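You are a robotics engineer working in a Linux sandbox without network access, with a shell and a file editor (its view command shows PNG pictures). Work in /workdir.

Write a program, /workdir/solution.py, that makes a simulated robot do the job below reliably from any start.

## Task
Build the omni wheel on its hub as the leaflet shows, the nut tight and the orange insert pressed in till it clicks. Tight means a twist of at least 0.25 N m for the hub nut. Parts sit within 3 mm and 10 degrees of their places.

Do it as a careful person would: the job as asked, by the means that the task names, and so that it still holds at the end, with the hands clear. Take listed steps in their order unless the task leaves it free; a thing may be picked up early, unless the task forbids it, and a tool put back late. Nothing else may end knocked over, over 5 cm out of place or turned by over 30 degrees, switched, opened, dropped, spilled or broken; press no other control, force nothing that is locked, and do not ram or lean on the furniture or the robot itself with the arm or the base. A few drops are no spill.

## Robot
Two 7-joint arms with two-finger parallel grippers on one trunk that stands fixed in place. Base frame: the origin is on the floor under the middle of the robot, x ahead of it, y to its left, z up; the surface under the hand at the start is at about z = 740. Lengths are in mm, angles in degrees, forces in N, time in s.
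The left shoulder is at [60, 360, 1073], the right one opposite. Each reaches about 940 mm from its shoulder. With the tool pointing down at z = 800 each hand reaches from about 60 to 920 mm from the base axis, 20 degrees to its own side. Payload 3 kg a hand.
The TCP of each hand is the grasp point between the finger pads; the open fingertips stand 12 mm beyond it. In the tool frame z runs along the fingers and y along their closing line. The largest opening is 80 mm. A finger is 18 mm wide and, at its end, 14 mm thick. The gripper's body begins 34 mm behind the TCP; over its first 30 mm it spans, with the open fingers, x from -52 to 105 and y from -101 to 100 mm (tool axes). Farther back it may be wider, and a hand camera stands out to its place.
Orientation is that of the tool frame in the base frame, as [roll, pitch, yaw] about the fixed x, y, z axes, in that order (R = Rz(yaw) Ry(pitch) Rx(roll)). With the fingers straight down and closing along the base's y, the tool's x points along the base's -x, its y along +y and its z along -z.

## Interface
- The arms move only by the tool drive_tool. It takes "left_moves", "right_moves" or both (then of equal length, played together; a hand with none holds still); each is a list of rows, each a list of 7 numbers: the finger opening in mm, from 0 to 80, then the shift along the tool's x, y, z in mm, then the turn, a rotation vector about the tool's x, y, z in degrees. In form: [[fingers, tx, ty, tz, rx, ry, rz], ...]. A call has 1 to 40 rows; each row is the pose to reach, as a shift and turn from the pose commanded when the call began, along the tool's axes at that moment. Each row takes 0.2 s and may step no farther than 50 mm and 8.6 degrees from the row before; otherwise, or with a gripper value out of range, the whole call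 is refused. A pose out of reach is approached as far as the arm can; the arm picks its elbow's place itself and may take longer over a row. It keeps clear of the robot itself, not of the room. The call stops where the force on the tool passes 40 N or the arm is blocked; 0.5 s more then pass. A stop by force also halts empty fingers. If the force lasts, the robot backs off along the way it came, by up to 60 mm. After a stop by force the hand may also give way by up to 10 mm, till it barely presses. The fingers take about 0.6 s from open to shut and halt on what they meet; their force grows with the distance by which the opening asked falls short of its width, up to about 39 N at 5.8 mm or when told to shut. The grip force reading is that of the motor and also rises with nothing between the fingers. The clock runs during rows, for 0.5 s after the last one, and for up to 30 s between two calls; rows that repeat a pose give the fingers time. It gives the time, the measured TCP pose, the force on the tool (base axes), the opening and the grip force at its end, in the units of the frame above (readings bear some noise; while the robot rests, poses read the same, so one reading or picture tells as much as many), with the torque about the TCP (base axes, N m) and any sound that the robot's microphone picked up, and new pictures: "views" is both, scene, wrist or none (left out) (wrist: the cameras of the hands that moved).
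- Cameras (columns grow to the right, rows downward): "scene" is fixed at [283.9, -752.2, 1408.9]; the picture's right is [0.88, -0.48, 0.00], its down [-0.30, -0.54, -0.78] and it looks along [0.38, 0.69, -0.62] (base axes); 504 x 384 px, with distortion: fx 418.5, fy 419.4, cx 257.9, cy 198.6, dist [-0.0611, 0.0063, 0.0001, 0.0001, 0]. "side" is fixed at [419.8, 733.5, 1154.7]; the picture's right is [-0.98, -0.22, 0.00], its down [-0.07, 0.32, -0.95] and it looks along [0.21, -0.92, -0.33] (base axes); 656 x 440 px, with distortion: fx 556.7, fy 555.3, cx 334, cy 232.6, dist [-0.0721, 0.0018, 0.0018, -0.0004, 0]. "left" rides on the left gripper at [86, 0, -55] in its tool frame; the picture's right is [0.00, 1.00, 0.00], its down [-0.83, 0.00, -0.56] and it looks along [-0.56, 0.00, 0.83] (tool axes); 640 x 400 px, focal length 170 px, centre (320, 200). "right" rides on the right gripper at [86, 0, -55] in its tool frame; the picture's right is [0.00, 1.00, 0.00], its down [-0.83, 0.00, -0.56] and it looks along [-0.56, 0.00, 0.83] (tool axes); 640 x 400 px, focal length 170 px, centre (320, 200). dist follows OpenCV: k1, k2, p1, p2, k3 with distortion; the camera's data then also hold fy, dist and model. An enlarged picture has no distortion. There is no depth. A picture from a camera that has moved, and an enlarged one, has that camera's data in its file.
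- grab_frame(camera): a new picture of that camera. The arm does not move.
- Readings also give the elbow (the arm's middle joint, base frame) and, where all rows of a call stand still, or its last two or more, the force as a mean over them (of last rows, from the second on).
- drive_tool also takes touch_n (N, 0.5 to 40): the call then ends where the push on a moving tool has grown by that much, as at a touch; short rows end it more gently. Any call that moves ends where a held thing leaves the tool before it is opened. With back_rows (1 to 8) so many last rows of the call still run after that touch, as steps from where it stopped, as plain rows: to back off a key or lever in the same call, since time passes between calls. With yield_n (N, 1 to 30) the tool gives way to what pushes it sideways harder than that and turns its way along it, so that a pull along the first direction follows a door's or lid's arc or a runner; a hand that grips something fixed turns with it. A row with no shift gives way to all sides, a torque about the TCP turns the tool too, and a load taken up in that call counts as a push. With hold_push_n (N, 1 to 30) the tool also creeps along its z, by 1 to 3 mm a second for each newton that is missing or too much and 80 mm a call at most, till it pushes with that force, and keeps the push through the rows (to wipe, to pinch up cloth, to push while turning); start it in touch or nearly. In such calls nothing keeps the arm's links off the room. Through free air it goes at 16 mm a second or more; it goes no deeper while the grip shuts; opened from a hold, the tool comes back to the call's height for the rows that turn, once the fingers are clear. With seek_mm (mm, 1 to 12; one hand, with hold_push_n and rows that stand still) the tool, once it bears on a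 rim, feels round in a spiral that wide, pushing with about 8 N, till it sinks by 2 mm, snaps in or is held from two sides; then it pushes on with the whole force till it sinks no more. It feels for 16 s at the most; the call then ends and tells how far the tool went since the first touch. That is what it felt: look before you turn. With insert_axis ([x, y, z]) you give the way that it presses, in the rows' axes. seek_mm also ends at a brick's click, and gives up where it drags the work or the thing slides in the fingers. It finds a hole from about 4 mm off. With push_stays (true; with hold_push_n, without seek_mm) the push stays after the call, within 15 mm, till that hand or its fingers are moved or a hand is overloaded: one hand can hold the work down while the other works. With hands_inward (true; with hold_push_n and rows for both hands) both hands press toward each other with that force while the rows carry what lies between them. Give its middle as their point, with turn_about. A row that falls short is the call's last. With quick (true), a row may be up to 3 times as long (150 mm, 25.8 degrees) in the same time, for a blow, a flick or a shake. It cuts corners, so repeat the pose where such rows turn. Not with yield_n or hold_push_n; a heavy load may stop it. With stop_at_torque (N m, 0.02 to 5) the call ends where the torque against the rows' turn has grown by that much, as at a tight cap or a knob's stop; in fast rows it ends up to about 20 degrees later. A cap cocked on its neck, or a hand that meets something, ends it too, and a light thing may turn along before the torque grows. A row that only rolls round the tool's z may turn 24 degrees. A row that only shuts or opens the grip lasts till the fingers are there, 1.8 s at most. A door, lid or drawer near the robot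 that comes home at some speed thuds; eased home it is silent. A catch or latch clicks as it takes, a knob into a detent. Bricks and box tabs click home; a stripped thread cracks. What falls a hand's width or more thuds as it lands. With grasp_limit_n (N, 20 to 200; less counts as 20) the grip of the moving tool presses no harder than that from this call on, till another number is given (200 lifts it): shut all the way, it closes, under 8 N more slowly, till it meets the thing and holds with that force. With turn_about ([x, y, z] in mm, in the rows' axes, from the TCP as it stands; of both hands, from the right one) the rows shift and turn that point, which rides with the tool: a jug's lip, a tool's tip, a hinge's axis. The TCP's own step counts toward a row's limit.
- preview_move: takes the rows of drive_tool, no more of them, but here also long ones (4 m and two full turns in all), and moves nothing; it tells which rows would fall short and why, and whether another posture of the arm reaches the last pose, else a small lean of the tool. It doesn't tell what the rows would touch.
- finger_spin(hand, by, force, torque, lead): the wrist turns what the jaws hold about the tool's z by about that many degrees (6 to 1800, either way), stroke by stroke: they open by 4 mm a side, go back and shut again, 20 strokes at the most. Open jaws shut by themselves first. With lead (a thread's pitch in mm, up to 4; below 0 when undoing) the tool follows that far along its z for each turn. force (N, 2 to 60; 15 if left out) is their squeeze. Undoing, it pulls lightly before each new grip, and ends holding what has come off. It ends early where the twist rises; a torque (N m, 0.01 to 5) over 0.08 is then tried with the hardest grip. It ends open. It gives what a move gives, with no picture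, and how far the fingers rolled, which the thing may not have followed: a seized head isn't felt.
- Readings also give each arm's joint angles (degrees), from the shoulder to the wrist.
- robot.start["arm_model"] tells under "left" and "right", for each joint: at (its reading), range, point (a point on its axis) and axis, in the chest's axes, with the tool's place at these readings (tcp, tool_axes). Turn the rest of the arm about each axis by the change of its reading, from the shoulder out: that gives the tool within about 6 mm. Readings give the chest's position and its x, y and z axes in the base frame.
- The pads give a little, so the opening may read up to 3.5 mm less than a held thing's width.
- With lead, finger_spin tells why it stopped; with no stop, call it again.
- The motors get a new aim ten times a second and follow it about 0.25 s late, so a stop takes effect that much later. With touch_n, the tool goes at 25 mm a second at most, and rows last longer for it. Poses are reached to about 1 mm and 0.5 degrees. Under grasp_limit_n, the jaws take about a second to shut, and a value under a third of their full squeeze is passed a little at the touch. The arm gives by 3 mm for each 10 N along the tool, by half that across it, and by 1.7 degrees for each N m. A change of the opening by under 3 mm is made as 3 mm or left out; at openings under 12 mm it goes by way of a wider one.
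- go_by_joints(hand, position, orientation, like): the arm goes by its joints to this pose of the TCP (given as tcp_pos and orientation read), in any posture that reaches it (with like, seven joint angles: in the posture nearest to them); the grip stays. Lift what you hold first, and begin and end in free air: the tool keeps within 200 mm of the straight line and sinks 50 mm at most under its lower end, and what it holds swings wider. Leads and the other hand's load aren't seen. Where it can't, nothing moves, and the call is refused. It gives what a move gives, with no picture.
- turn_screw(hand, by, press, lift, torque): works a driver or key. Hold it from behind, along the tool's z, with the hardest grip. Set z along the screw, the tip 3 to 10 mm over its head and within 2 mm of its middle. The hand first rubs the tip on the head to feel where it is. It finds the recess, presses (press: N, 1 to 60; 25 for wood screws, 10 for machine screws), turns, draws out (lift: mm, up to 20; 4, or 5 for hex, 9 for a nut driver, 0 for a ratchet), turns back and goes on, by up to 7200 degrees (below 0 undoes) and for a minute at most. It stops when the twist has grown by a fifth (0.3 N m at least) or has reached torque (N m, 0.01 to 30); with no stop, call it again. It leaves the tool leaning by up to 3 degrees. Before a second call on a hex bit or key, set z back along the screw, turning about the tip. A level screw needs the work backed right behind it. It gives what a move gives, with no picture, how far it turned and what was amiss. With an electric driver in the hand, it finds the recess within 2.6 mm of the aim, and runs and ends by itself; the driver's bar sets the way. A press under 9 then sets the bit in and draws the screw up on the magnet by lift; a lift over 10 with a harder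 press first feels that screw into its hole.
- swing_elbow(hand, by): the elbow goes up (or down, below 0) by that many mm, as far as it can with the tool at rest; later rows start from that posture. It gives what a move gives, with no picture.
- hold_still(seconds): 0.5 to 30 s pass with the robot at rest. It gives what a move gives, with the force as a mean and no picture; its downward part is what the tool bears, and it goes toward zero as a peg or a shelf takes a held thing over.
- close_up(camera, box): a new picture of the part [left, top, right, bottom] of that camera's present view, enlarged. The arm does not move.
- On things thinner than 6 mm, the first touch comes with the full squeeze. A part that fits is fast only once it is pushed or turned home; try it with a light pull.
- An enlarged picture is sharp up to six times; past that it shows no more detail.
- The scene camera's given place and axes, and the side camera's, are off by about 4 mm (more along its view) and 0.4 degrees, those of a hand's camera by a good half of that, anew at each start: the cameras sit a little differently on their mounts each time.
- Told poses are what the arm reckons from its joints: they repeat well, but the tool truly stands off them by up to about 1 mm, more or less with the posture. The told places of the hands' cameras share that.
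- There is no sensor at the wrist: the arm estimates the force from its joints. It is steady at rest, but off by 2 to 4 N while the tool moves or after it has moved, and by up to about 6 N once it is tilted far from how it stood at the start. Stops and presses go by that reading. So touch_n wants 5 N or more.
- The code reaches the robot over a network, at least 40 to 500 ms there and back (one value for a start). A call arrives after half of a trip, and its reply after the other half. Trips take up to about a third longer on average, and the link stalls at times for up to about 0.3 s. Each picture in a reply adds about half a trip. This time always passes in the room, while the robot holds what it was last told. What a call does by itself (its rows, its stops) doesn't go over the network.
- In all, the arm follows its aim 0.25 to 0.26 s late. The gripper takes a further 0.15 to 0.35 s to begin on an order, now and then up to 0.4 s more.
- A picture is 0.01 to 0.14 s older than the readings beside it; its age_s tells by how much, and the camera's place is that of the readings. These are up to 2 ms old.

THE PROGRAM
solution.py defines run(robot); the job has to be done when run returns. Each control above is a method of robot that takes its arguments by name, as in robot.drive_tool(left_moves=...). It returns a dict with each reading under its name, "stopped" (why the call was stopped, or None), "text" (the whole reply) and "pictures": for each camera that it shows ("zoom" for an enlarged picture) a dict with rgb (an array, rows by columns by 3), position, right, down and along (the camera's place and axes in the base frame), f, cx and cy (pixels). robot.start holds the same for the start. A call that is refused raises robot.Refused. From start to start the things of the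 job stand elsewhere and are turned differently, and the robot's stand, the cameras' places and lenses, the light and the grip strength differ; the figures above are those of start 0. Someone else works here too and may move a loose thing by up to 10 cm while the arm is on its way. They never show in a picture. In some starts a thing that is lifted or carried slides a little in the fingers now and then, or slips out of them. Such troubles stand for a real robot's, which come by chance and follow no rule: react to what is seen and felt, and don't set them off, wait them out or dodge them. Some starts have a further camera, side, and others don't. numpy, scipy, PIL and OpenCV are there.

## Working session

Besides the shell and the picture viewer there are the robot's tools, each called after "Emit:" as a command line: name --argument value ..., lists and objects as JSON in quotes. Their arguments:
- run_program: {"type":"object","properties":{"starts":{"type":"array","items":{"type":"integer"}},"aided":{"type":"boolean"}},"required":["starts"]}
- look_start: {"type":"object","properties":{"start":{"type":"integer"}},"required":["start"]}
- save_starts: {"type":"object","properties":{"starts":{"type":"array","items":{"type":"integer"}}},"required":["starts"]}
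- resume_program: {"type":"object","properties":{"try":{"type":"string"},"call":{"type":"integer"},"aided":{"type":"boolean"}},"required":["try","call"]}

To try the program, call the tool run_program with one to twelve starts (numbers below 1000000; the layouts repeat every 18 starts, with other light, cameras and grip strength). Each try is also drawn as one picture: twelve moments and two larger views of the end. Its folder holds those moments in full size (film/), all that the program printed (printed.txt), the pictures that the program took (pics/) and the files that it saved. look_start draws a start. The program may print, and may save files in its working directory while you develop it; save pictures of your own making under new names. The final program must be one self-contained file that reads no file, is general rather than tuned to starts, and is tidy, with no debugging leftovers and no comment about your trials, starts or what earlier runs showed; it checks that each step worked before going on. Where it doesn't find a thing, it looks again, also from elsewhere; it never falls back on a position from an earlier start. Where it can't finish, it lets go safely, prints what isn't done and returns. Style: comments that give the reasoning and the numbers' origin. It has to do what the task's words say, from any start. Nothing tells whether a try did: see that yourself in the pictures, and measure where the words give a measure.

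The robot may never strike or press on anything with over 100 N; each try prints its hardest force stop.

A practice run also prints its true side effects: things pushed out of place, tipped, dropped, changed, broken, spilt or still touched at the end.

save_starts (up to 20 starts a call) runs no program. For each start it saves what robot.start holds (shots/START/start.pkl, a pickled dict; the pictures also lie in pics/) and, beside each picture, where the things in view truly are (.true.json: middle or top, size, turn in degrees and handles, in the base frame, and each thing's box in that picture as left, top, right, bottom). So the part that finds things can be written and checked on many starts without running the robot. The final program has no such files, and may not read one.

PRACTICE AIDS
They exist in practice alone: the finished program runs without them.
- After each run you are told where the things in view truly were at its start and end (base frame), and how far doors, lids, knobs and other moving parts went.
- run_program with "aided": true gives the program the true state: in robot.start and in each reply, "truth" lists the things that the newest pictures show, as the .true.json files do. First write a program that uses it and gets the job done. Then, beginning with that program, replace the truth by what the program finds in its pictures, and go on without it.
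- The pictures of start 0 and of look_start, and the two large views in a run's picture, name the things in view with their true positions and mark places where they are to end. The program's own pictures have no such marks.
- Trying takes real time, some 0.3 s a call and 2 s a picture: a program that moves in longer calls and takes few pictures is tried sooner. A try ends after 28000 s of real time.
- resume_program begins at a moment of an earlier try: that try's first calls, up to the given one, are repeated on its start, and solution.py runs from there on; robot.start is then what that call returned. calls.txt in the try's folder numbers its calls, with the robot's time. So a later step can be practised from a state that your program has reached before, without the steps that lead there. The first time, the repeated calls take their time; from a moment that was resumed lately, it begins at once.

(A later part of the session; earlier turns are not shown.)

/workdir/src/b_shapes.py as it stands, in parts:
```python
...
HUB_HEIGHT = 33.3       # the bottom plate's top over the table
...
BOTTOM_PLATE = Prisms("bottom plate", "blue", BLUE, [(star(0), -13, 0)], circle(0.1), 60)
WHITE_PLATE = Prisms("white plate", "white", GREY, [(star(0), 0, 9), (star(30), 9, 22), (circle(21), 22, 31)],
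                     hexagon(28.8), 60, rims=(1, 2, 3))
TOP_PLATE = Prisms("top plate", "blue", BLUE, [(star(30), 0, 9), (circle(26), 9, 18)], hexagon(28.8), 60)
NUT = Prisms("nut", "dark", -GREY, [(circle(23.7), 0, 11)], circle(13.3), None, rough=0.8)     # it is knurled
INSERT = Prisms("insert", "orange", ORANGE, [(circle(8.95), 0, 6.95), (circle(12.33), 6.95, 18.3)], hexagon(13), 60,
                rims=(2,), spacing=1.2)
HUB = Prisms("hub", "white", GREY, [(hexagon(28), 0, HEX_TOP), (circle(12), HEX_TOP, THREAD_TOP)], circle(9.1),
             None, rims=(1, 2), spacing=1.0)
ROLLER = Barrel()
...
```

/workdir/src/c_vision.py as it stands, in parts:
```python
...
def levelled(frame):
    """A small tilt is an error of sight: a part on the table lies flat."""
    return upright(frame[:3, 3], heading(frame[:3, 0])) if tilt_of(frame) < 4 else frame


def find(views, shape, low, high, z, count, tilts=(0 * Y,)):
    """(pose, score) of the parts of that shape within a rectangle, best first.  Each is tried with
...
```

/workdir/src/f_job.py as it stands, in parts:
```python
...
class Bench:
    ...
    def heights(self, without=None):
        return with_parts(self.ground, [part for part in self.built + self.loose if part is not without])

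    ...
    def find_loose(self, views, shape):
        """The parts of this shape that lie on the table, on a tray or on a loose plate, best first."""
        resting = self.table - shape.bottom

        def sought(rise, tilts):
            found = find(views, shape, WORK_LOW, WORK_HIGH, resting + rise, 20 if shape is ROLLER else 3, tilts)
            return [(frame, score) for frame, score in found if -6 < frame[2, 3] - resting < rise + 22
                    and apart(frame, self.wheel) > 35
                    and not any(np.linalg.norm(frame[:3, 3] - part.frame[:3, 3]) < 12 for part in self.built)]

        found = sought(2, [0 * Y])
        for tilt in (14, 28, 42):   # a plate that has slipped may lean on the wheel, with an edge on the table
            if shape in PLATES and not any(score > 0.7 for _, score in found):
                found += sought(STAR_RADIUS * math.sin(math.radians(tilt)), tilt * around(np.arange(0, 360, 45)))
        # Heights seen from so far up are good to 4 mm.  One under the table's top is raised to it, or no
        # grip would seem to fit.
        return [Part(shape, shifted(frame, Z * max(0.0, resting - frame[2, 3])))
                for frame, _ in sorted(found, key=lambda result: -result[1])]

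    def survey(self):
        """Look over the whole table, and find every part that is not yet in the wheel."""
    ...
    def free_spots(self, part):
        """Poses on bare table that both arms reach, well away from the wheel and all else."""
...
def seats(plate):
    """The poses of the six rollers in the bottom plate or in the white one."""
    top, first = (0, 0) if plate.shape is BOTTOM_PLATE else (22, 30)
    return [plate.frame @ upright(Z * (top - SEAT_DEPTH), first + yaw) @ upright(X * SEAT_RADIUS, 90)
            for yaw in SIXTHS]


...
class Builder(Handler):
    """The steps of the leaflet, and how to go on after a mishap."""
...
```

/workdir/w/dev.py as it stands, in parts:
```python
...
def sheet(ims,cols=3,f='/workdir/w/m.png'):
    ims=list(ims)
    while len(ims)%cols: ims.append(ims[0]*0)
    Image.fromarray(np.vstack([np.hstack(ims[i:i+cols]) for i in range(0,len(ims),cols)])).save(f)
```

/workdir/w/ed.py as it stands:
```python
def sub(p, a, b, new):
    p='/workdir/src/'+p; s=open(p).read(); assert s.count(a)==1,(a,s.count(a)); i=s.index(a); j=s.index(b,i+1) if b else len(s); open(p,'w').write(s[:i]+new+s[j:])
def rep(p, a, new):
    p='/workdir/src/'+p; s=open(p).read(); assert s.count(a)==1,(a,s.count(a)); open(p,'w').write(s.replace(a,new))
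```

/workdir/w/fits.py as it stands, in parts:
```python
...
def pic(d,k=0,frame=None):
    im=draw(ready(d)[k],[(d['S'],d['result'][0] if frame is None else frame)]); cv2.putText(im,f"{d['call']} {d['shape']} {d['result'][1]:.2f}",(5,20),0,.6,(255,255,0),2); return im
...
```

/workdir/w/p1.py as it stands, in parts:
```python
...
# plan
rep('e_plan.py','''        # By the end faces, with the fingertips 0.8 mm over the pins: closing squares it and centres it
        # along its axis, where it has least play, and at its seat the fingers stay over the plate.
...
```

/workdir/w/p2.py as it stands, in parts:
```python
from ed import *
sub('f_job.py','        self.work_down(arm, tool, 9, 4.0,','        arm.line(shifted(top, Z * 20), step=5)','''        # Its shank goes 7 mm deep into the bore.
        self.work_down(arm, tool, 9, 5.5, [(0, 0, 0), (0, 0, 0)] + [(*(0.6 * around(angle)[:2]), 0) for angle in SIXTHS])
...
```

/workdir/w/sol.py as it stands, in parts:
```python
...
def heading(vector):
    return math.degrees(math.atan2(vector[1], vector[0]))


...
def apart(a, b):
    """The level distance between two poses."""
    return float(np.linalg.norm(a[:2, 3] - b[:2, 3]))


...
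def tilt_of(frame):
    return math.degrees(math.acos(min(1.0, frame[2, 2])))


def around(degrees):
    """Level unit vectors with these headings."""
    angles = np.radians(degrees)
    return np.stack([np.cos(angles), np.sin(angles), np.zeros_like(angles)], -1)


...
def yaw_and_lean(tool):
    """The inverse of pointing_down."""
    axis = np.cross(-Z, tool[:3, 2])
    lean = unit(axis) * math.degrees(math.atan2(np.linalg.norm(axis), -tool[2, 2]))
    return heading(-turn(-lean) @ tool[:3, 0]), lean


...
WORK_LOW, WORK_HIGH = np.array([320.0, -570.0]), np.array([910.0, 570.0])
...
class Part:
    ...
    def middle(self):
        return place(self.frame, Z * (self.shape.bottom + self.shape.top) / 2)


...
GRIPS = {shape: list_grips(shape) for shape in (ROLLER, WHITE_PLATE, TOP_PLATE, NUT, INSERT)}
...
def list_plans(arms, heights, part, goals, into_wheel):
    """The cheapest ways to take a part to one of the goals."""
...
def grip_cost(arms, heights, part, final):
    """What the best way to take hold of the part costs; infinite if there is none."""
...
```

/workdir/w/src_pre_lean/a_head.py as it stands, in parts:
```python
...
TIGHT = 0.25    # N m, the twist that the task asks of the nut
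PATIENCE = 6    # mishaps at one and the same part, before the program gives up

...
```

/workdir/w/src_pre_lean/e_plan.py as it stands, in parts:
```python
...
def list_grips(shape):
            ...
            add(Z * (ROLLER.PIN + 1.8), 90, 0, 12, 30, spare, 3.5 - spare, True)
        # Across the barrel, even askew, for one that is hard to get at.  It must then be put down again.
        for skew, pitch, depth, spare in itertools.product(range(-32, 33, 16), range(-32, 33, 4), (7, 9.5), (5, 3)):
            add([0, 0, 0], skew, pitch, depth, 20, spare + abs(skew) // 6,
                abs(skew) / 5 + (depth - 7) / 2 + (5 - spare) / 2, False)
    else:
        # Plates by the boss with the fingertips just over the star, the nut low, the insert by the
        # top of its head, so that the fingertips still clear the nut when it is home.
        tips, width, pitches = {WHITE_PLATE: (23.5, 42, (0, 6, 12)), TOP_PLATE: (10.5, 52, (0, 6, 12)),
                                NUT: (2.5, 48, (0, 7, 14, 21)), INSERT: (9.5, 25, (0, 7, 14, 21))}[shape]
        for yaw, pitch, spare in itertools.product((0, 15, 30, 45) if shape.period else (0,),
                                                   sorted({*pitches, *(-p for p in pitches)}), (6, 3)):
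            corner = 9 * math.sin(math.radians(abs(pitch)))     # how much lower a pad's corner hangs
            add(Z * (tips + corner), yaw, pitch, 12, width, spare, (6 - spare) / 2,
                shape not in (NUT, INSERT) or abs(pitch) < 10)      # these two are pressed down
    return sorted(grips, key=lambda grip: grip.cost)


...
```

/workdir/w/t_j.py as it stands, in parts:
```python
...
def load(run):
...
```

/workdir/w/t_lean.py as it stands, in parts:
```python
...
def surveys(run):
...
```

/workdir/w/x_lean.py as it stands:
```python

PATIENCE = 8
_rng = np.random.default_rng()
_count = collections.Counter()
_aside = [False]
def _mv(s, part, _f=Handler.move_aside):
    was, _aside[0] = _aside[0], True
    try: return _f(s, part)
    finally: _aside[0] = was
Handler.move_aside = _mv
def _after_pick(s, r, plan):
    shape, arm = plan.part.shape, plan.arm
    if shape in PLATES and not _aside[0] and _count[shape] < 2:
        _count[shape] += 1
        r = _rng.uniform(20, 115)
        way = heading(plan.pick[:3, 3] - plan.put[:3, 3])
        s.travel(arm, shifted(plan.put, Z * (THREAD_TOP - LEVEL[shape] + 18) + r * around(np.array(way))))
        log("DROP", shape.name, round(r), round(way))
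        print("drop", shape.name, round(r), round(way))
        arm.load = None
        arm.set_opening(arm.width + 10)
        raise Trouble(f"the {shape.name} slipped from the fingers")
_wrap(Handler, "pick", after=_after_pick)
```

View /workdir/runs/038_start10/film.png

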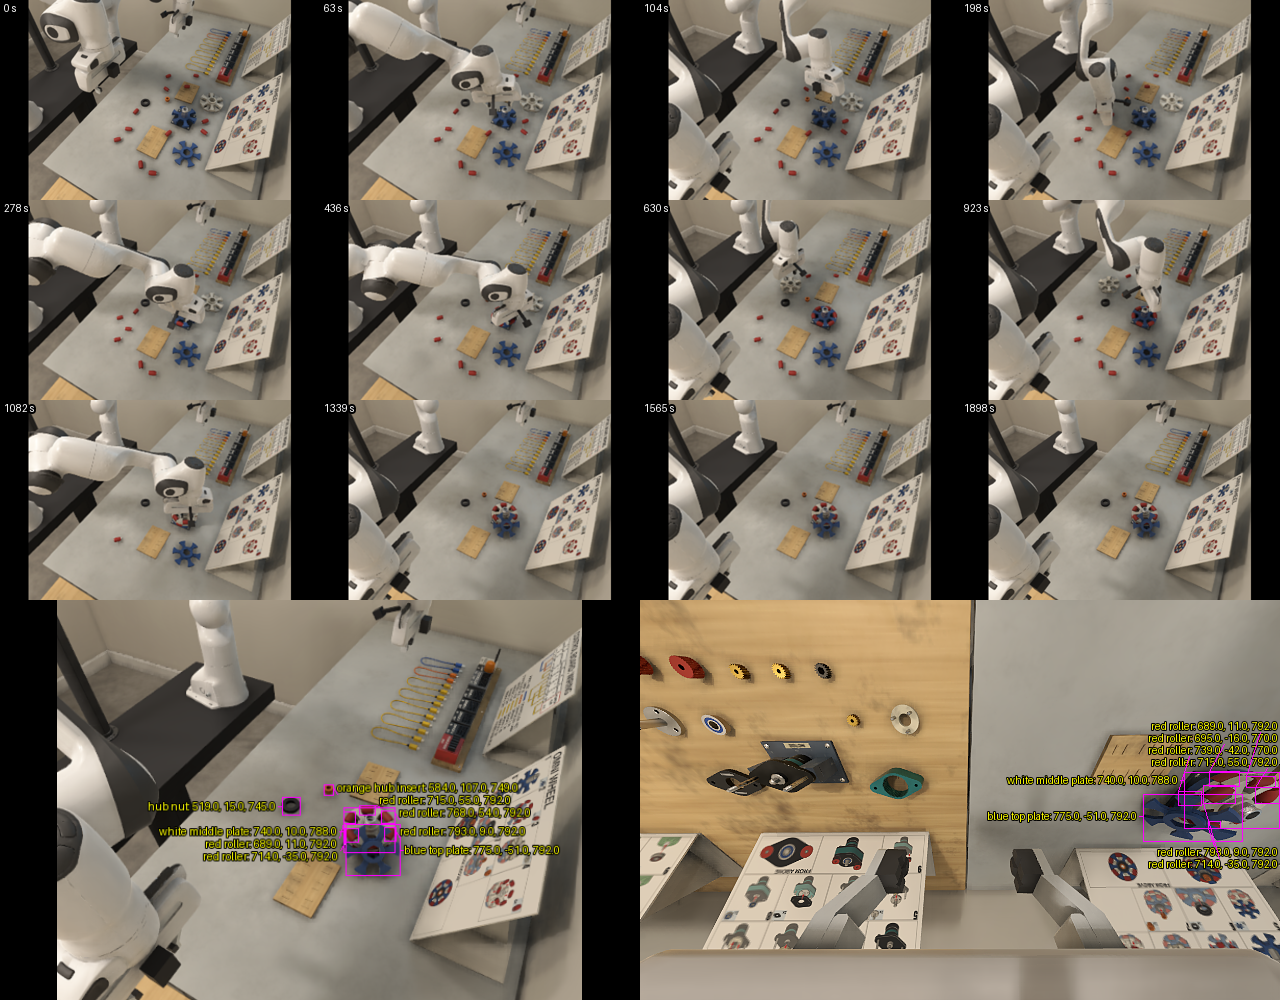

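```bash
cd /workdir && awk '/DROP top/{p=1} p' runs/038_start10/log.txt | grep -v "fit roller" | head -30 | cut -c1-150; cat > w/t_steep.py <<'EOF'
from t_lean import *
SS,wheel=surveys('038_start10')
print(len(SS))
start=pickle.load(open(glob.glob('/workdir/shots/10/start.pkl')[0],'rb'))
class R: pass
r=R(); r.start=start
b=Builder(r); b.wheel=levelled(wheel); b.table=wheel[2,3]-HUB_HEIGHT
b.built=[Part(HUB,b.wheel),Part(BOTTOM_PLATE,b.wheel)]
b.built+=[Part(ROLLER,s) for s in seats(b.plate)]+[Part(WHITE_PLATE,b.wheel)]
b.built+=[Part(ROLLER,s) for s in seats(b.plate)]
ims=[]
out=[]
for V in SS[4:7]:
    b.table_views=lambda: V
    t=time.time(); b.survey(); print(time.time()-t,[(p.shape.name,p.middle.round(),round(tilt_of(p.frame))) for p in b.loose], b.leaflet_foot)
    H=b.heights(); ims.append(np.repeat(np.clip((H[400:700,560:860]-740)*3,0,255).astype(np.uint8)[::-1,::-1,None],3,2))
    out.append((b.ground,[(p.shape.name,p.frame) for p in b.loose],b.wheel))
pickle.dump(out,open('/workdir/w/steep.pkl','wb'))
sheet(ims,3)
EOF
cd w && python t_steep.py
```

```text
[ 520 1222.4] DROP top plate 34 -63
[ 521 1224.5] TROUBLE the top plate slipped from the fingers
[ 549 1281.1]    find top plate []
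[ 549 1281.1]    find top plate []
[ 549 1281.1]    find top plate []
[ 549 1281.1]    find top plate [([772, -44, 788], 0.58)]
[ 549 1281.1]    find nut [([519, 14, 742], 0.77)]
[ 549 1281.1]    find insert [([583, 106, 744], 0.78)]
[ 549 1281.1] survey 2 leaflet 904.2804235406526
[ 553 1307.9]    find top plate []
[ 553 1307.9]    find top plate []
[ 553 1307.9]    find top plate []
[ 553 1307.9]    find top plate []
[ 553 1307.9]    find top plate []
[ 553 1307.9]    find top plate []
[ 553 1307.9]    fit white plate 0.76 [741.06   8.05 772.83] h29.2 t0.1 d[-0.17 -1.74 -0.38][-0.11 -0.06 -0.24]
[ 553 1307.9]    fit white plate 0.76 [741.06   8.05 772.83] h29.2 t0.1 d[-0.29 -1.73 -0.38][-0.11 -0.06 -4.24]
[ 553 1307.9]    fit white plate 0.76 [741.06   8.05 772.83] h29.2 t0.1 d[-0.04 -1.75 -0.38][-0.11 -0.07  3.76]
[ 553 1307.9]    find roller [([716, 53, 792], 0.76), ([689, 9, 792], 0.76), ([715, -36, 792], 0.73), ([793, 7, 792], 0.73), ([768, 52, 792], 0.65)]
[ 580 1367.9]    find roller [([811, 424, 756], 0.52), ([861, 433, 763], 0.49), ([808, 372, 762], 0.45)]
[ 580 1367.9]    find top plate []
[ 580 1367.9]    find top plate []
[ 580 1367.9]    find top plate []
[ 580 1367.9]    find top plate []
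[ 580 1367.9]    find nut [([519, 14, 741], 0.82)]
[ 580 1367.9]    find insert [([583, 105, 743], 0.83)]
[ 580 1367.9] survey 3 leaflet 904.2804235406526
[ 580 1367.9] TROUBLE no grip takes a roller to the wheel
[ 606 1446.6]    find roller [([862, 387, 757], 0.48)]
[ 606 1446.6]    find top plate []
13
16.030218362808228 [('nut', array([519.,  14., 748.]), 0), ('insert', array([583., 106., 753.]), 0)] 876.0483026099412
15.124216318130493 [('nut', array([519.,  14., 747.]), 0), ('insert', array([583., 105., 752.]), 0)] 876.0483026099412
15.832482099533081 [('nut', array([520.,  14., 747.]), 0), ('insert', array([583., 105., 753.]), 0)] 876.0483026099412
```

```bash
cd /workdir && cat > /tmp/e3.py <<'EOF'
from ed import *
sub('f_job.py','''        resting = self.table - shape.bottom

        def sought''','''        found = sought(2''','''        resting = self.table - shape.bottom
        seated = [part.frame[:3, 3] for part in self.built if part.shape is shape]

        def sought(rise, tilts):
            found = find(views, shape, WORK_LOW, WORK_HIGH, resting + rise, 20 if shape is ROLLER else 3, tilts)
            return [(frame, score) for frame, score in found
                    if -6 < frame[2, 3] - resting < rise + 22 and apart(frame, self.wheel) > 35
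                    and all(np.linalg.norm(frame[:3, 3] - there) > 12 for there in seated)]

''')
EOF
PYTHONPATH=w python /tmp/e3.py; cd w; sed -i 's/for V in SS\[4:7\]/for V in SS[4:8]/; s/sheet(ims,3)/sheet(ims,4)/' t_steep.py; python t_steep.py; cat > t_steep2.py <<'EOF'
from t_lean import *
out=pickle.load(open('/workdir/w/steep.pkl','rb'))
start=pickle.load(open('/workdir/shots/10/start.pkl','rb'))
class R: pass
r=R(); r.start=start
for ground,loose,wheel in out:
    b=Builder(r); b.wheel=wheel; b.table=wheel[2,3]-HUB_HEIGHT; b.ground=ground
    b.built=[Part(HUB,b.wheel),Part(BOTTOM_PLATE,b.wheel)]
    b.built+=[Part(ROLLER,s) for s in seats(b.plate)]+[Part(WHITE_PLATE,b.wheel)]
    b.built+=[Part(ROLLER,s) for s in seats(b.plate)]
    b.loose=[Part({s.name:s for s in GRIPS}[n],f) for n,f in loose]
    for part in b.loose:
        if part.shape is TOP_PLATE:
            P=list_plans(b.arms,b.heights(part),part,b.free_spots(part),False)
            print(part.middle,tilt_of(part.frame),heading(part.frame[:3,2]),grip_cost(b.arms,b.heights(part),part,False),len(P),[(round(p.cost,1),p.arm.side,yaw_and_lean(p.pick)[1].round()) for p in sorted(P,key=lambda p:p.cost)[:3]])
EOF
python t_steep2.py
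```

```text
13
15.99771523475647 [('top plate', array([775., -50., 794.]), 54), ('nut', array([519.,  14., 748.]), 0), ('insert', array([583., 106., 753.]), 0)] 876.0483026099412
15.289593935012817 [('nut', array([519.,  14., 747.]), 0), ('insert', array([583., 105., 752.]), 0)] 876.0483026099412
15.49785327911377 [('top plate', array([775., -50., 794.]), 54), ('nut', array([520.,  14., 747.]), 0), ('insert', array([583., 105., 753.]), 0)] 876.0483026099412
15.537474155426025 [('top plate', array([776., -50., 792.]), 53), ('nut', array([519.,  14., 747.]), 0), ('insert', array([583., 105., 752.]), 0)] 876.0483026099412
[775.18 -50.34 793.63] 53.985130296029105 -60.34617383538464 inf 0 []
[775.02 -50.36 793.53] 53.927832258723846 -60.162499734588856 inf 0 []
[775.97 -49.55 791.53] 52.80501963910309 -59.659793401242325 inf 0 []
```

```bash
cd /workdir && cat > /tmp/e4.py <<'EOF'
from ed import *
rep('e_plan.py','''{WHITE_PLATE: (23.5, 42, (0, 6, 12)), TOP_PLATE: (10.5, 52, (0, 6, 12)),''','''{WHITE_PLATE: (23.5, 42, (0, 6, 12, 26)), TOP_PLATE: (10.5, 52, (0, 6, 12, 26)),''')
rep('e_plan.py','''shape not in (NUT, INSERT) or abs(pitch) < 10)      # these two are pressed down''','''abs(pitch) < 13)    # a steeper hold is too slight to work a part onto the hub''')
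EOF
PYTHONPATH=w python /tmp/e4.py; cd w; python t_steep2.py; awk 'length>120' ../src/*.py
```

```text
[775.18 -50.34 793.63] 53.985130296029105 -60.34617383538464 3.4489795918367347 72 [(np.float64(3.5), 'right', array([39., -0.,  0.])), (np.float64(3.5), 'right', array([39., -0.,  0.])), (np.float64(3.5), 'right', array([39., -0.,  0.]))]
[775.02 -50.36 793.53] 53.927832258723846 -60.162499734588856 3.4489795918367347 60 [(np.float64(3.5), 'right', array([39., -0.,  0.])), (np.float64(3.5), 'right', array([39., -0.,  0.])), (np.float64(3.5), 'right', array([39., -0.,  0.]))]
[775.97 -49.55 791.53] 52.80501963910309 -59.659793401242325 3.4489795918367347 60 [(np.float64(3.5), 'right', array([38., -0.,  0.])), (np.float64(3.5), 'right', array([38., -0.,  0.])), (np.float64(3.5), 'right', array([38., -0.,  0.]))]
```

```bash
cd /workdir/w && nproc && cat > t_lean3.py <<'EOF'
from t_lean import *
from multiprocessing import Pool
import sys
cv2.setNumThreads(1)
cases=[('038_start138',1,WHITE_PLATE),('038_start138',2,WHITE_PLATE),('038_start138',4,TOP_PLATE),('038_start5',1,WHITE_PLATE),('038_start5',2,WHITE_PLATE),('038_start5',3,TOP_PLATE),
 ('038_start10',1,WHITE_PLATE),('038_start10',2,WHITE_PLATE),('038_start10',3,WHITE_PLATE),('038_start10',4,TOP_PLATE),('038_start10',5,TOP_PLATE),('038_start10',7,TOP_PLATE)]
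def job(c):
    run,k,shape=c; SS,wheel=surveys(run); V=SS[k]; o=f'{run} {k} {shape.name}: '
    for tilt in (14,18,28,34,42,50):
        r=[x for x in find(V,shape,WORK_LOW,WORK_HIGH,740+60*math.sin(math.radians(tilt)),3,tilt*around(np.arange(0,360,45.0))) if apart(x[0],wheel)>35]
        o+=f' | {tilt}: '+(' '.join(f'{tilt_of(f):.0f}°/{s:.2f}' for f,s in r) or '-')
    return o
with Pool(4) as p:
    for o in p.map(job,cases): print(o)
EOF
OMP_NUM_THREADS=1 timeout 560 python t_lean3.py
```

```text
2
038_start138 1 white plate:  | 14: 21°/0.71 | 18: 22°/0.82 | 28: 22°/0.82 | 34: 26°/0.52 | 42: - | 50: -
038_start138 2 white plate:  | 14: 17°/0.81 | 18: 17°/0.81 | 28: 19°/0.71 | 34: - | 42: - | 50: -
038_start138 4 top plate:  | 14: - | 18: - | 28: - | 34: - | 42: 53°/0.46 | 50: 53°/0.46
038_start5 1 white plate:  | 14: 13°/0.51 | 18: 21°/0.86 | 28: 21°/0.86 | 34: - | 42: - | 50: -
038_start5 2 white plate:  | 14: 20°/0.92 | 18: 20°/0.92 | 28: 20°/0.92 31°/0.50 | 34: 31°/0.45 | 42: 46°/0.46 | 50: -
038_start5 3 top plate:  | 14: 30°/0.88 | 18: 30°/0.88 | 28: 30°/0.91 | 34: 30°/0.91 | 42: 30°/0.91 | 50: 30°/0.91
038_start10 1 white plate:  | 14: 16°/0.56 | 18: 20°/0.83 | 28: 23°/0.48 | 34: - | 42: - | 50: -
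038_start10 2 white plate:  | 14: 20°/0.88 | 18: 20°/0.88 | 28: 20°/0.81 | 34: - | 42: - | 50: -
038_start10 3 white plate:  | 14: 19°/0.64 | 18: 22°/0.75 | 28: 22°/0.78 | 34: - | 42: - | 50: -
038_start10 4 top plate:  | 14: - | 18: - | 28: - | 34: - | 42: 54°/0.58 | 50: 54°/0.58
038_start10 5 top plate:  | 14: - | 18: - | 28: - | 34: - | 42: - | 50: 53°/0.45
038_start10 7 top plate:  | 14: - | 18: - | 28: - | 34: - | 42: 53°/0.53 | 50: -
```

```bash
cd /workdir && cat > /tmp/e5.py <<'EOF'
from ed import *
rep('f_job.py','''        for tilt in (14, 28, 42):   # a plate that has slipped may lean on the wheel, with an edge on the table
''','''        # A plate that has slipped may lean, with an edge on the table, on the wheel's lower or upper rim or on the hub.
        for tilt in (19, 30, 48):
''')
EOF
PYTHONPATH=w python /tmp/e5.py; awk 'length>120' src/*.py; awk '/PICK nut/{p=1} p' runs/038_start1/log.txt | grep -E "PICK|got|held|TROUBLE|  !|find nut \[\(|set down" | cut -c1-230 | head -40
```

```text
[ 526 1005.8] PICK nut right c0.1 w48 o60 [491.83 -68.45 739.87] h0.0 t0.0 -> [689.18  10.5  813.17] lean [ 0. -0.] [ 0. -0.] yaw 15 30
[ 532 1018.9]    got w46.9 held [-0.24  0.   14.31]
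[ 533 1020.4]    ! drive_tool stopped in row 5 (right hand): the held thing left the tool; the commanded pose is now the measured one None [-1.0, -0.2, -1.1] [-0.2, -0.6, -1.2]
[ 533 1020.4] TROUBLE the nut slipped from the fingers
[ 562 1070.2]    find nut [([492, -68, 740], 0.76)]
[ 570 1095.3] PICK nut left c0.0 w48 o60 [492.13 -67.73 739.87] h0.0 t0.0 -> [689.18  10.5  813.17] lean [ 0. -0.] [ 0. -0.] yaw 15 30
[ 576 1107.4]    got w46.9 held [ 0.22  0.   14.58]
[ 577 1109.0]    ! drive_tool stopped in row 4 (left hand): the held thing left the tool; the commanded pose is now the measured one None [0.1, -0.3, -0.5] [0.7, 0.4, 0.0]
[ 577 1109.0] TROUBLE the nut slipped from the fingers
[ 606 1159.2]    find nut [([492, -67, 740], 0.74)]
[ 614 1183.6] PICK nut left c0.0 w48 o60 [491.67 -66.6  740.11] h0.0 t0.0 -> [689.18  10.5  813.17] lean [ 0. -0.] [ 0. -0.] yaw 15 30
[ 620 1195.8]    got w46.9 held [-0.63  0.   14.21]
[ 621 1197.5]    ! drive_tool stopped in row 5 (left hand): the held thing left the tool; the commanded pose is now the measured one None [0.3, -0.7, -1.0] [0.7, 0.8, 0.1]
[ 621 1197.5] TROUBLE the nut slipped from the fingers
[ 650 1247.4]    find nut [([489, -58, 740], 0.77)]
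[ 658 1271.6] PICK nut left c0.0 w48 o60 [489.33 -58.27 739.87] h0.0 t0.0 -> [689.18  10.5  813.17] lean [ 0. -0.] [ 0. -0.] yaw 15 30
[ 664 1283.8]    got w46.9 held [-0.03  0.   14.23]
[ 666 1287.4]    held [ 0.04  2.06 14.66] [-0.58  0.02 -0.21]
[ 670 1293.2]    ! drive_tool stopped in row 7 (left hand): touch None [-0.9, -0.5, -1.0] [-0.2, -0.1, -0.1]
[ 671 1293.2]    held [-0.57  1.39 14.64] [ 0.13  0.4  -0.21]
[ 678 1422.6]    ! finger_spin the twist at the wrist rose to the torque asked for None [-0.7, 0.5, -1.9] [0.6, -1.4, -0.5]
[ 690 1445.0] PICK insert left c1.0 w25 o37 [ 524.48 -185.15  740.54] h5.5 t0.0 -> [689.18  10.5  815.67] lean [ 0. -0.] [ 0. -0.] yaw 5 25
[ 696 1457.6]    got w23.8 held [-0.3   0.   22.06]
[ 698 1461.5]    held [-0.65  1.37 21.69] [-0.13 -0.18 -0.36]
[ 706 1471.8]    ! drive_tool stopped in row 7 (left hand): touch None [0.9, 0.7, -1.2] [-1.1, -0.1, -0.5]
[ 707 1471.8]    held [-0.87  1.95 21.59] [-0.13 -0.25  0.82]
[ 712 1481.1]    ! drive_tool stopped in row 6 (left hand): touch None [1.0, 0.5, -1.1] [-0.1, 0.8, 0.1]
[ 713 1484.3]    ! drive_tool None snap [-11.8, 7.4, 25.9] [-0.1, 0.7, 0.2]
```

```bash
cd /workdir && for r in "530 533" "574 577" "618 621" "662 665"; do set -- $r; awk -v a=$1 -v b=$2 '$1>=a && $1<=b' runs/038_start1/joints.txt | sed -E 's/\[[-0-9., ]{35,}\], //' | cut -c1-170; echo; done; grep -H -B3 "TROUBLE the nut slipped" runs/0*/log.txt | grep -v DROP | grep -E "left the tool" | cut -c1-130 | tail -30; grep -l "DROP nut" runs/0*/log.txt | wc -l; grep -H "nut slipped" runs/0*/printed.txt | cut -d/ -f2 | uniq -c | tr '\n' ' '
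```

```text
530 drive_tool 1014.3 ([492.1, -69.3, 770.3], [180.0, 0.1, -164.7], 59.8, 0.1, [0.0, 0.7, 0.5])
531 drive_tool 1016.5 ([491.8, -68.7, 755.1], [180.0, 0.0, -165.2], 59.8, 0.0, [-1.2, -1.1, 0.8])
532 drive_tool 1018.9 ([492.0, -69.8, 754.5], [-180.0, 0.0, -165.3], 46.9, 28.9, [-0.6, 0.5, 0.4])
533 drive_tool 1020.4 ([492.3, -69.0, 854.4], [179.9, -0.1, -165.2], 33.4, 0.1, [-0.2, -0.6, -1.2])

574 drive_tool 1103.4 ([490.3, -67.5, 770.4], [-179.9, -0.1, -165.1], 59.7, 0.0, [1.1, -0.1, -0.4])
575 drive_tool 1105.6 ([489.6, -66.0, 754.4], [-180.0, 0.3, -164.6], 59.7, 0.0, [0.2, -0.6, -1.6])
576 drive_tool 1107.4 ([490.0, -66.4, 754.9], [-180.0, 0.3, -164.6], 46.9, 29.5, [0.3, -0.4, -2.0])
577 drive_tool 1109.0 ([490.4, -66.1, 838.2], [-179.9, 0.0, -164.6], 2.9, 0.1, [0.1, -0.3, -0.5])

618 drive_tool 1191.7 ([490.1, -66.0, 770.6], [-179.8, -0.2, -165.0], 60.0, 0.1, [0.3, 0.3, -0.9])
619 drive_tool 1194.0 ([488.9, -66.1, 754.6], [179.7, -0.2, -165.0], 60.0, 0.1, [0.4, 0.0, -1.6])
620 drive_tool 1195.8 ([488.9, -65.9, 754.5], [179.8, 0.2, -165.0], 46.9, 29.1, [-0.1, 0.3, -2.3])
621 drive_tool 1197.5 ([489.1, -66.3, 853.9], [179.6, 0.1, -164.9], 7.3, 0.0, [0.3, -0.7, -1.0])

662 drive_tool 1279.8 ([487.9, -57.2, 771.7], [179.9, -0.1, -164.8], 60.0, 0.1, [0.6, -0.9, -1.4])
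663 drive_tool 1282.0 ([487.8, -57.4, 754.3], [179.9, -0.1, -164.8], 60.0, 0.0, [-0.1, -0.7, -2.3])
664 drive_tool 1283.8 ([487.3, -57.5, 754.4], [180.0, 0.3, -165.2], 46.9, 29.0, [0.2, -0.2, -1.2])
665 drive_tool 1287.4 ([689.5, 11.2, 846.3], [-180.0, 0.0, -150.5], 46.9, 29.3, [-0.2, 0.1, -1.5])

runs/030_start102/log.txt-[ 482  837.7]    ! drive_tool stopped in row 3 (left hand): the held thing left the tool; the commanded 
runs/030_start102/log.txt-[ 523  914.1]    ! drive_tool stopped in row 2 (right hand): the held thing left the tool; the commanded
runs/030_start102/log.txt-[ 523  914.1] TROUBLE the right hand did not arrive: stopped in row 2 (right hand): the held thing left 
runs/030_start106/log.txt-[ 478  808.9]    ! drive_tool stopped in row 3 (right hand): the held thing left the tool; the commanded
runs/030_start106/log.txt-[ 520  886.5]    ! drive_tool stopped in row 4 (right hand): the held thing left the tool; the commanded
runs/030_start106/log.txt-[ 561  961.9]    ! drive_tool stopped in row 5 (left hand): the held thing left the tool; the commanded 
runs/030_start107/log.txt-[ 463  795.3]    ! drive_tool stopped in row 5 (right hand): the held thing left the tool; the commanded
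runs/037_start146/log.txt-[ 356  689.1]    ! drive_tool stopped in row 6 (right hand): the held thing left the tool; the commanded
runs/038_start1/log.txt-[ 533 1020.4]    ! drive_tool stopped in row 5 (right hand): the held thing left the tool; the commanded p
runs/038_start1/log.txt-[ 577 1109.0]    ! drive_tool stopped in row 4 (left hand): the held thing left the tool; the commanded po
runs/038_start1/log.txt-[ 621 1197.5]    ! drive_tool stopped in row 5 (left hand): the held thing left the tool; the commanded po
7
      2 030_start102       3 030_start106       1 030_start107       1 032_start0       1 032_start12       1 032_start14       1 032_start2       1 032_start4       1 032_start6       1 032_start9       1 034_start129       1 037_start146       3 038_start1 
```

```bash
cd /workdir/w && python - <<'EOF'
from fits import *
F=load('038_start1')
ds=[d for d in F if d['shape']=='nut' and d['call']>520 and d['call']<668]
print([(d['call'],round(d['result'][1],2)) for d in ds])
sheet([pic(d) for d in ds[:6]],3)
EOF
```

```text
[(528, np.float64(0.94)), (572, np.float64(0.88)), (616, np.float64(0.85)), (660, np.float64(0.88)), (666, np.float64(0.86))]
```

View /workdir/w/m.png

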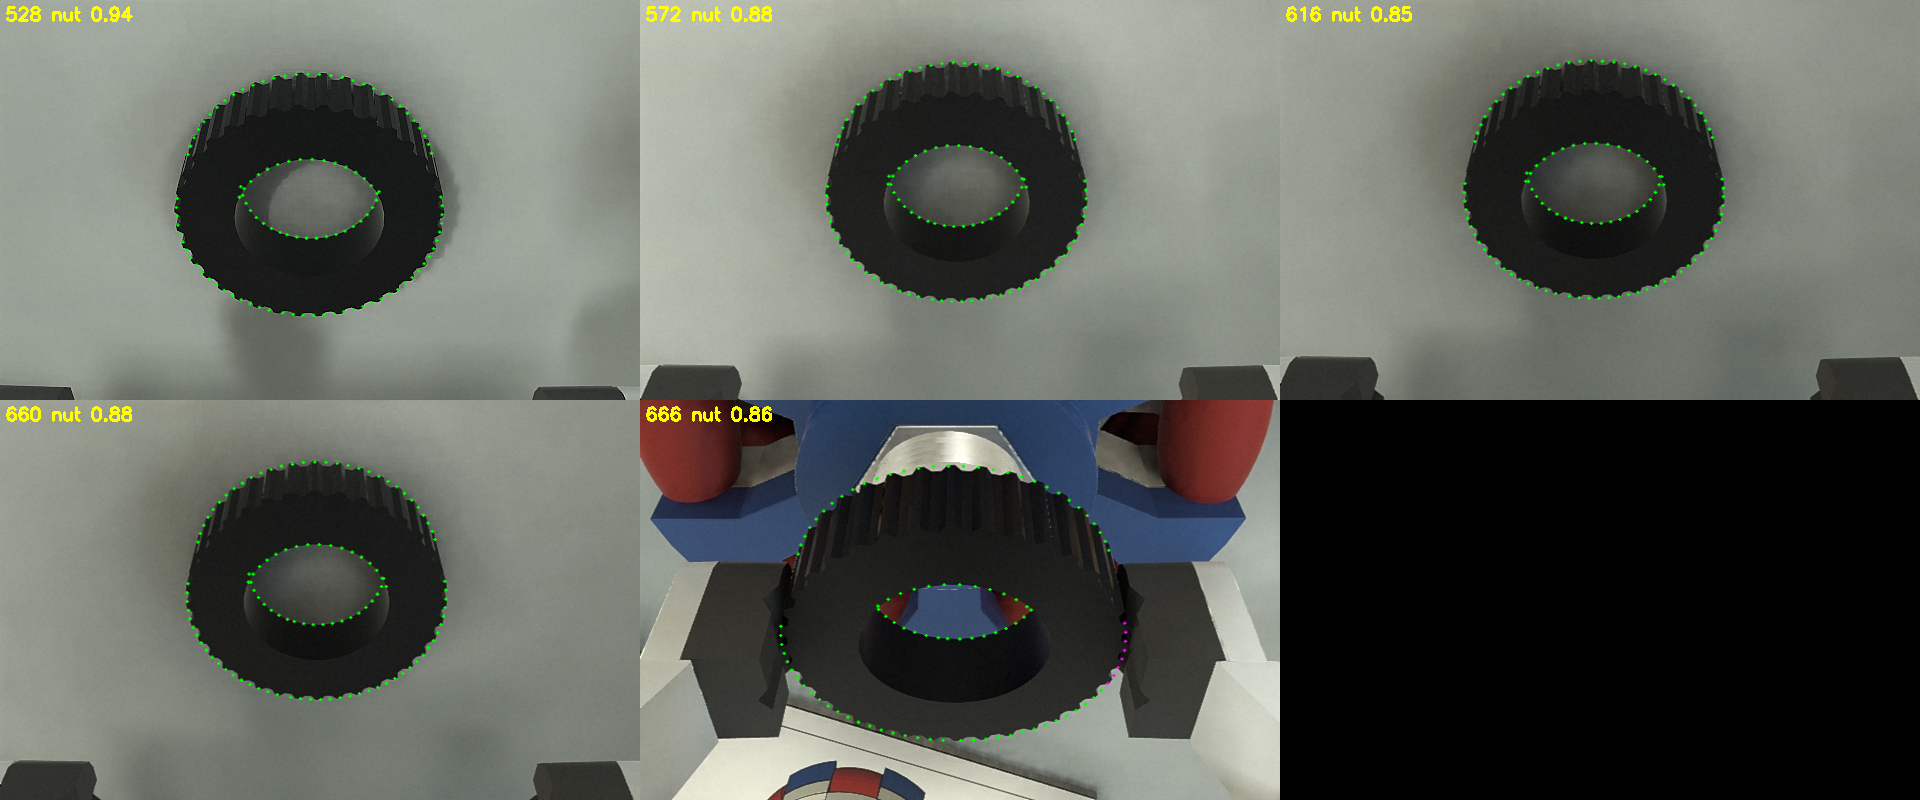

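```bash
cd /workdir && for r in 030_start102 030_start106 030_start107 037_start146; do echo == $r; grep -E "PICK nut|left the tool; the commanded pose is now the measured one None|find nut \[\(|DROP" runs/$r/log.txt | grep -v TROUBLE | cut -c1-140; done; grep -H "left the tool" runs/0*/log.txt | grep -v TROUBLE | grep -vE "runs/03[2356]" | cut -c1-90
```

```text
== 030_start102
[  44   83.3]    find nut [([823, 20, 738], 0.9)]
[  45   83.3] PICK nut left c5.6 w48 o60 [823.29  19.66 738.24] h0.0 t0.0 -> [ 504.   -184.    739.79] lean [ -5.43 -20.28] [ 0. 21.] yaw 16
[ 379  591.5] PICK nut right c0.3 w48 o60 [452.35 -89.39 739.79] h149.9 t0.0 -> [689.74  61.02 813.09] lean [-1.83 -6.76] [-5.07 -4.82] yaw 
[ 418  656.7]    find nut [([503, -65, 738], 0.94)]
[ 422  671.8] PICK nut left c0.9 w48 o60 [503.48 -64.81 738.44] h0.0 t0.0 -> [689.74  61.02 813.09] lean [ 0. -0.] [ 0. -0.] yaw 15 29
[ 447  772.4]    find nut [([688, 61, 819], 0.47)]
[ 474  814.8] PICK nut left c0.0 w48 o60 [687.74  60.9  818.98] h-0.1 t8.6 -> [528.    28.   739.79] lean [ 4.81 -7.08] [ 0. -0.] yaw 15 15
[ 482  837.7]    ! drive_tool stopped in row 3 (left hand): the held thing left the tool; the commanded pose is now the measured one None [-
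[ 488  848.1]    find nut [([688, 61, 820], 0.51)]
[ 515  890.2] PICK nut right c0.0 w48 o60 [687.72  61.07 820.16] h-0.5 t11.5 -> [528.    28.   739.79] lean [  3.23 -11.01] [ 0. -0.] yaw -0
[ 523  914.1]    ! drive_tool stopped in row 2 (right hand): the held thing left the tool; the commanded pose is now the measured one None [
== 030_start106
[  44   81.2]    find nut [([525, 156, 739], 0.85)]
[ 239  368.5]    find nut [([525, 156, 739], 0.83)]
[ 416  635.9] PICK nut left c0.1 w48 o60 [525.25 156.26 738.87] h0.0 t0.0 -> [688.95 108.95 812.5 ] lean [ 0. -0.] [ 0. -0.] yaw 15 29
[ 444  744.2]    find nut [([686, 106, 820], 0.51)]
[ 471  785.6] PICK nut right c0.0 w48 o60 [686.42 105.98 819.84] h-0.3 t11.0 -> [528.   72.  739.2] lean [  3.03 -10.62] [ 0. -0.] yaw 15 15
[ 478  808.9]    ! drive_tool stopped in row 3 (right hand): the held thing left the tool; the commanded pose is now the measured one None [
[ 485  821.8]    find nut [([689, 111, 820], 0.55)]
[ 512  862.4] PICK nut right c0.0 w48 o60 [688.51 111.36 820.19] h0.1 t11.7 -> [524.  116.  739.2] lean [ -0.78 -11.68] [ 0. -0.] yaw 15 15
[ 520  886.5]    ! drive_tool stopped in row 4 (right hand): the held thing left the tool; the commanded pose is now the measured one None [
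[ 527  899.4]    find nut [([688, 112, 819], 0.49)]
[ 554  939.7] PICK nut left c0.0 w48 o60 [688.26 111.84 819.09] h0.0 t9.8 -> [524.  116.  739.2] lean [ 1.33 -9.76] [ 0. -0.] yaw 0 0
[ 561  961.9]    ! drive_tool stopped in row 5 (left hand): the held thing left the tool; the commanded pose is now the measured one None [0
== 030_start107
[  44   83.1]    find nut [([466, 264, 739], 1.0)]
[ 363  544.5] PICK nut right c0.4 w48 o60 [465.59 263.85 738.94] h-0.0 t0.0 -> [689.79  61.14 812.99] lean [ 0. -0.] [ 0. -0.] yaw 15 30
[ 402  609.5]    find nut [([495, 317, 740], 0.93)]
[ 406  624.5] PICK nut left c0.1 w48 o60 [495.05 316.88 739.79] h-0.0 t0.0 -> [689.79  61.14 812.99] lean [ 0. -0.] [ 0. -0.] yaw 15 30
[ 429  729.6]    find nut [([688, 60, 819], 0.52)]
[ 456  771.4] PICK nut right c0.0 w48 o60 [688.28  60.04 819.14] h-0.1 t7.4 -> [528.    28.   739.69] lean [ 0.18 -7.4 ] [ 0. -0.] yaw 15 15
[ 463  795.3]    ! drive_tool stopped in row 5 (right hand): the held thing left the tool; the commanded pose is now the measured one None [
[ 471  809.5]    find nut [([690, 60, 813], 0.87)]
[ 498  850.1] PICK nut left c0.1 w48 o60 [689.62  60.48 813.45] h0.3 t0.0 -> [689.79  61.14 812.99] lean [ 0. -0.] [ 0. -0.] yaw 15 30
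== 037_start146
[  44   96.3]    find nut [([413, -150, 740], 0.74)]
[ 349  673.0] PICK nut right c0.1 w48 o60 [ 413.32 -150.45  739.86] h-0.0 t0.0 -> [691.07 -39.24 813.16] lean [ 0. -0.] [ 0. -0.] yaw 15 30
[ 356  689.1]    ! drive_tool stopped in row 6 (right hand): the held thing left the tool; the commanded pose is now the measured one None [
[ 389  754.5]    find nut [([413, -150, 740], 0.92)]
[ 393  770.6] PICK nut left c0.0 w48 o60 [ 413.26 -149.93  740.14] h0.0 t0.0 -> [691.07 -39.24 813.16] lean [ 0. -0.] [ 0. -0.] yaw 0 30
runs/024_start9/log.txt:[ 187  302.2]    ! drive_tool stopped in row 4 (left hand): the he
runs/030_start102/log.txt:[ 482  837.7]    ! drive_tool stopped in row 3 (left hand): the 
runs/030_start102/log.txt:[ 523  914.1]    ! drive_tool stopped in row 2 (right hand): the
runs/030_start106/log.txt:[ 478  808.9]    ! drive_tool stopped in row 3 (right hand): the
runs/030_start106/log.txt:[ 520  886.5]    ! drive_tool stopped in row 4 (right hand): the
runs/030_start106/log.txt:[ 561  961.9]    ! drive_tool stopped in row 5 (left hand): the 
runs/030_start107/log.txt:[ 463  795.3]    ! drive_tool stopped in row 5 (right hand): the
runs/030_start111/log.txt:[ 217  347.7]    ! drive_tool stopped in row 4 (left hand): the 
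runs/037_start138/log.txt:[ 193  332.9]    ! drive_tool stopped in row 11 (left hand): the
runs/037_start146/log.txt:[ 356  689.1]    ! drive_tool stopped in row 6 (right hand): the
runs/038_start1/log.txt:[ 533 1020.4]    ! drive_tool stopped in row 5 (right hand): the h
runs/038_start1/log.txt:[ 577 1109.0]    ! drive_tool stopped in row 4 (left hand): the he
runs/038_start1/log.txt:[ 621 1197.5]    ! drive_tool stopped in row 5 (left hand): the he
runs/038_start10/log.txt:[ 324  787.9]    ! drive_tool stopped in row 15 (right hand): the
```

```bash
cd /workdir && sed -i 's/^PATIENCE = 6 /PATIENCE = 8 /' src/a_head.py && sed -e 's/if shape in PLATES and not/if shape is TOP_PLATE and not/; s/_rng.uniform(20, 115)/_rng.uniform(32, 50)/; s/^PATIENCE = 8/PATIENCE = 5/' w/x_lean.py > w/x_tmp.py && ./build.sh dev w/x_tmp.py
```

```text
1819 solution.py
```

Emit:
run_program --starts '[10,4]'

```text
start 10: the program ran to its end; ended at 1639 s after 686 calls; force stops 0; side effects: none; picture: runs/039_start10/film.png
truly, at the start (base frame, mm): white middle plate middle [828.0, 172.0, 755.0], turned -11.0 degrees; blue top plate middle [823.0, -154.0, 749.0], turned -108.0 degrees; red roller middle [535.0, 254.0, 750.0], turned -32.0 degrees; red roller middle [680.0, 334.0, 750.0], turned -83.0 degrees; red roller middle [838.0, 42.0, 750.0], turned 141.0 degrees; red roller middle [574.0, 152.0, 750.0], turned -108.0 degrees; red roller middle [535.0, -165.0, 750.0], turned 110.0 degrees; red roller middle [670.0, 215.0, 758.0], turned 112.0 degrees; red roller middle [522.0, -236.0, 750.0], turned -46.0 degrees; red roller middle [509.0, -61.0, 750.0], turned -4.0 degrees; red roller middle [713.0, -105.0, 758.0], turned 162.0 degrees;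 red roller middle [854.0, -19.0, 750.0], turned 73.0 degrees; red roller middle [737.0, -298.0, 750.0], turned 112.0 degrees; red roller middle [677.0, -289.0, 750.0], turned -142.0 degrees; hub nut middle [519.0, 15.0, 745.0], turned -147.0 degrees; orange hub insert middle [614.0, 84.0, 749.0], turned 81.0 degrees
truly, at the end (base frame, mm): white middle plate middle [740.0, 10.0, 788.0], turned -30.0 degrees; blue top plate middle [740.0, 10.0, 804.0], turned -30.0 degrees; red roller middle [714.0, 55.0, 792.0], turned -59.0 degrees; red roller middle [792.0, 11.0, 792.0], turned -179.0 degrees; red roller middle [741.0, -42.0, 770.0], turned 91.0 degrees; red roller middle [695.0, 35.0, 770.0], turned -30.0 degrees; red roller middle [785.0, -15.0, 770.0], turned 150.0 degrees; red roller middle [740.0, 62.0, 770.0], turned 91.0 degrees; red roller middle [765.0, 55.0, 792.0], turned 60.0 degrees; red roller middle [696.0, -16.0, 770.0], turned 30.0 degrees; red roller middle [785.0, 37.0, 770.0], turned -150.0 degrees; red roller middle [767.0, -35.0, 792.0], turned 121.0 degrees; red roller middle [688.0, 9.0, 792.0], turned -180.0 degrees; red roller middle [715.0, -35.0, 792.0], turned 60.0 degrees; hub nut middle [740.0, 10.0, 818.0], turned -146.0 degrees; orange hub insert middle [740.0, 10.0, 825.0], turned 31.0 degrees
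drop top plate 36 -63
Looking again, since the top plate slipped from the fingers
Looking again, since no loose roller is in sight
Looking again, since no grip takes a roller to the wheel
drop top plate 35 -135
Looking again, since the top plate slipped from the fingers
Looking again, since the top plate slipped from the fingers
The wheel is built.
calls 686 time 1639.0

start 4: the program ran to its end; ended at 1050 s after 529 calls; force stops 1, the hardest at 40 N; side effects: none; picture: runs/039_start4/film.png
truly, at the start (base frame, mm): white middle plate middle [757.0, 275.0, 755.0], turned -92.0 degrees; blue top plate middle [773.0, -112.0, 749.0], turned -98.0 degrees; red roller middle [790.0, 394.0, 750.0], turned -161.0 degrees; red roller middle [661.0, 299.0, 758.0], turned -164.0 degrees; red roller middle [533.0, 368.0, 750.0], turned 43.0 degrees; red roller middle [523.0, 434.0, 750.0], turned -53.0 degrees; red roller middle [688.0, 400.0, 750.0], turned -98.0 degrees; red roller middle [457.0, 112.0, 750.0], turned 127.0 degrees; red roller middle [551.0, -251.0, 750.0], turned 25.0 degrees; red roller middle [490.0, -26.0, 750.0], turned 97.0 degrees; red roller middle [432.0, -63.0, 750.0], turned -141.0 degrees; red roller middle [817.0, 93.0, 750.0], turned 147.0 degrees; red roller middle [661.0, -9.0, 758.0], turned 7.0 degrees; red roller middle [557.0, 58.0, 750.0], turned -47.0 degrees; hub nut middle [542.0, 132.0, 745.0], turned 87.0 degrees; orange hub insert middle [483.0, 223.0, 749.0], turned 175.0 degrees
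truly, at the end (base frame, mm): white middle plate middle [690.0, 110.0, 788.0], turned -92.0 degrees; blue top plate middle [690.0, 110.0, 804.0], turned -32.0 degrees; red roller middle [714.0, 65.0, 792.0], turned 118.0 degrees; red roller middle [644.0, 85.0, 770.0], turned -152.0 degrees; red roller middle [638.0, 111.0, 792.0], turned -1.0 degrees; red roller middle [742.0, 109.0, 792.0], turned 178.0 degrees; red roller middle [735.0, 83.0, 770.0], turned 148.0 degrees; red roller middle [691.0, 162.0, 770.0], turned 88.0 degrees; red roller middle [663.0, 66.0, 792.0], turned 59.0 degrees; red roller middle [689.0, 58.0, 770.0], turned 89.0 degrees; red roller middle [717.0, 155.0, 792.0], turned -122.0 degrees; red roller middle [665.0, 156.0, 792.0], turned 118.0 degrees; red roller middle [736.0, 135.0, 770.0], turned 28.0 degrees; red roller middle [646.0, 138.0, 770.0], turned -32.0 degrees; hub nut middle [690.0, 110.0, 818.0], turned 81.0 degrees; orange hub insert middle [690.0, 110.0, 825.0], turned 150.0 degrees
drop top plate 44 -69
Looking again, since the top plate slipped from the fingers
drop top plate 34 -69
Looking again, since the top plate slipped from the fingers
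The wheel is built.
calls 529 time 1049.4
```

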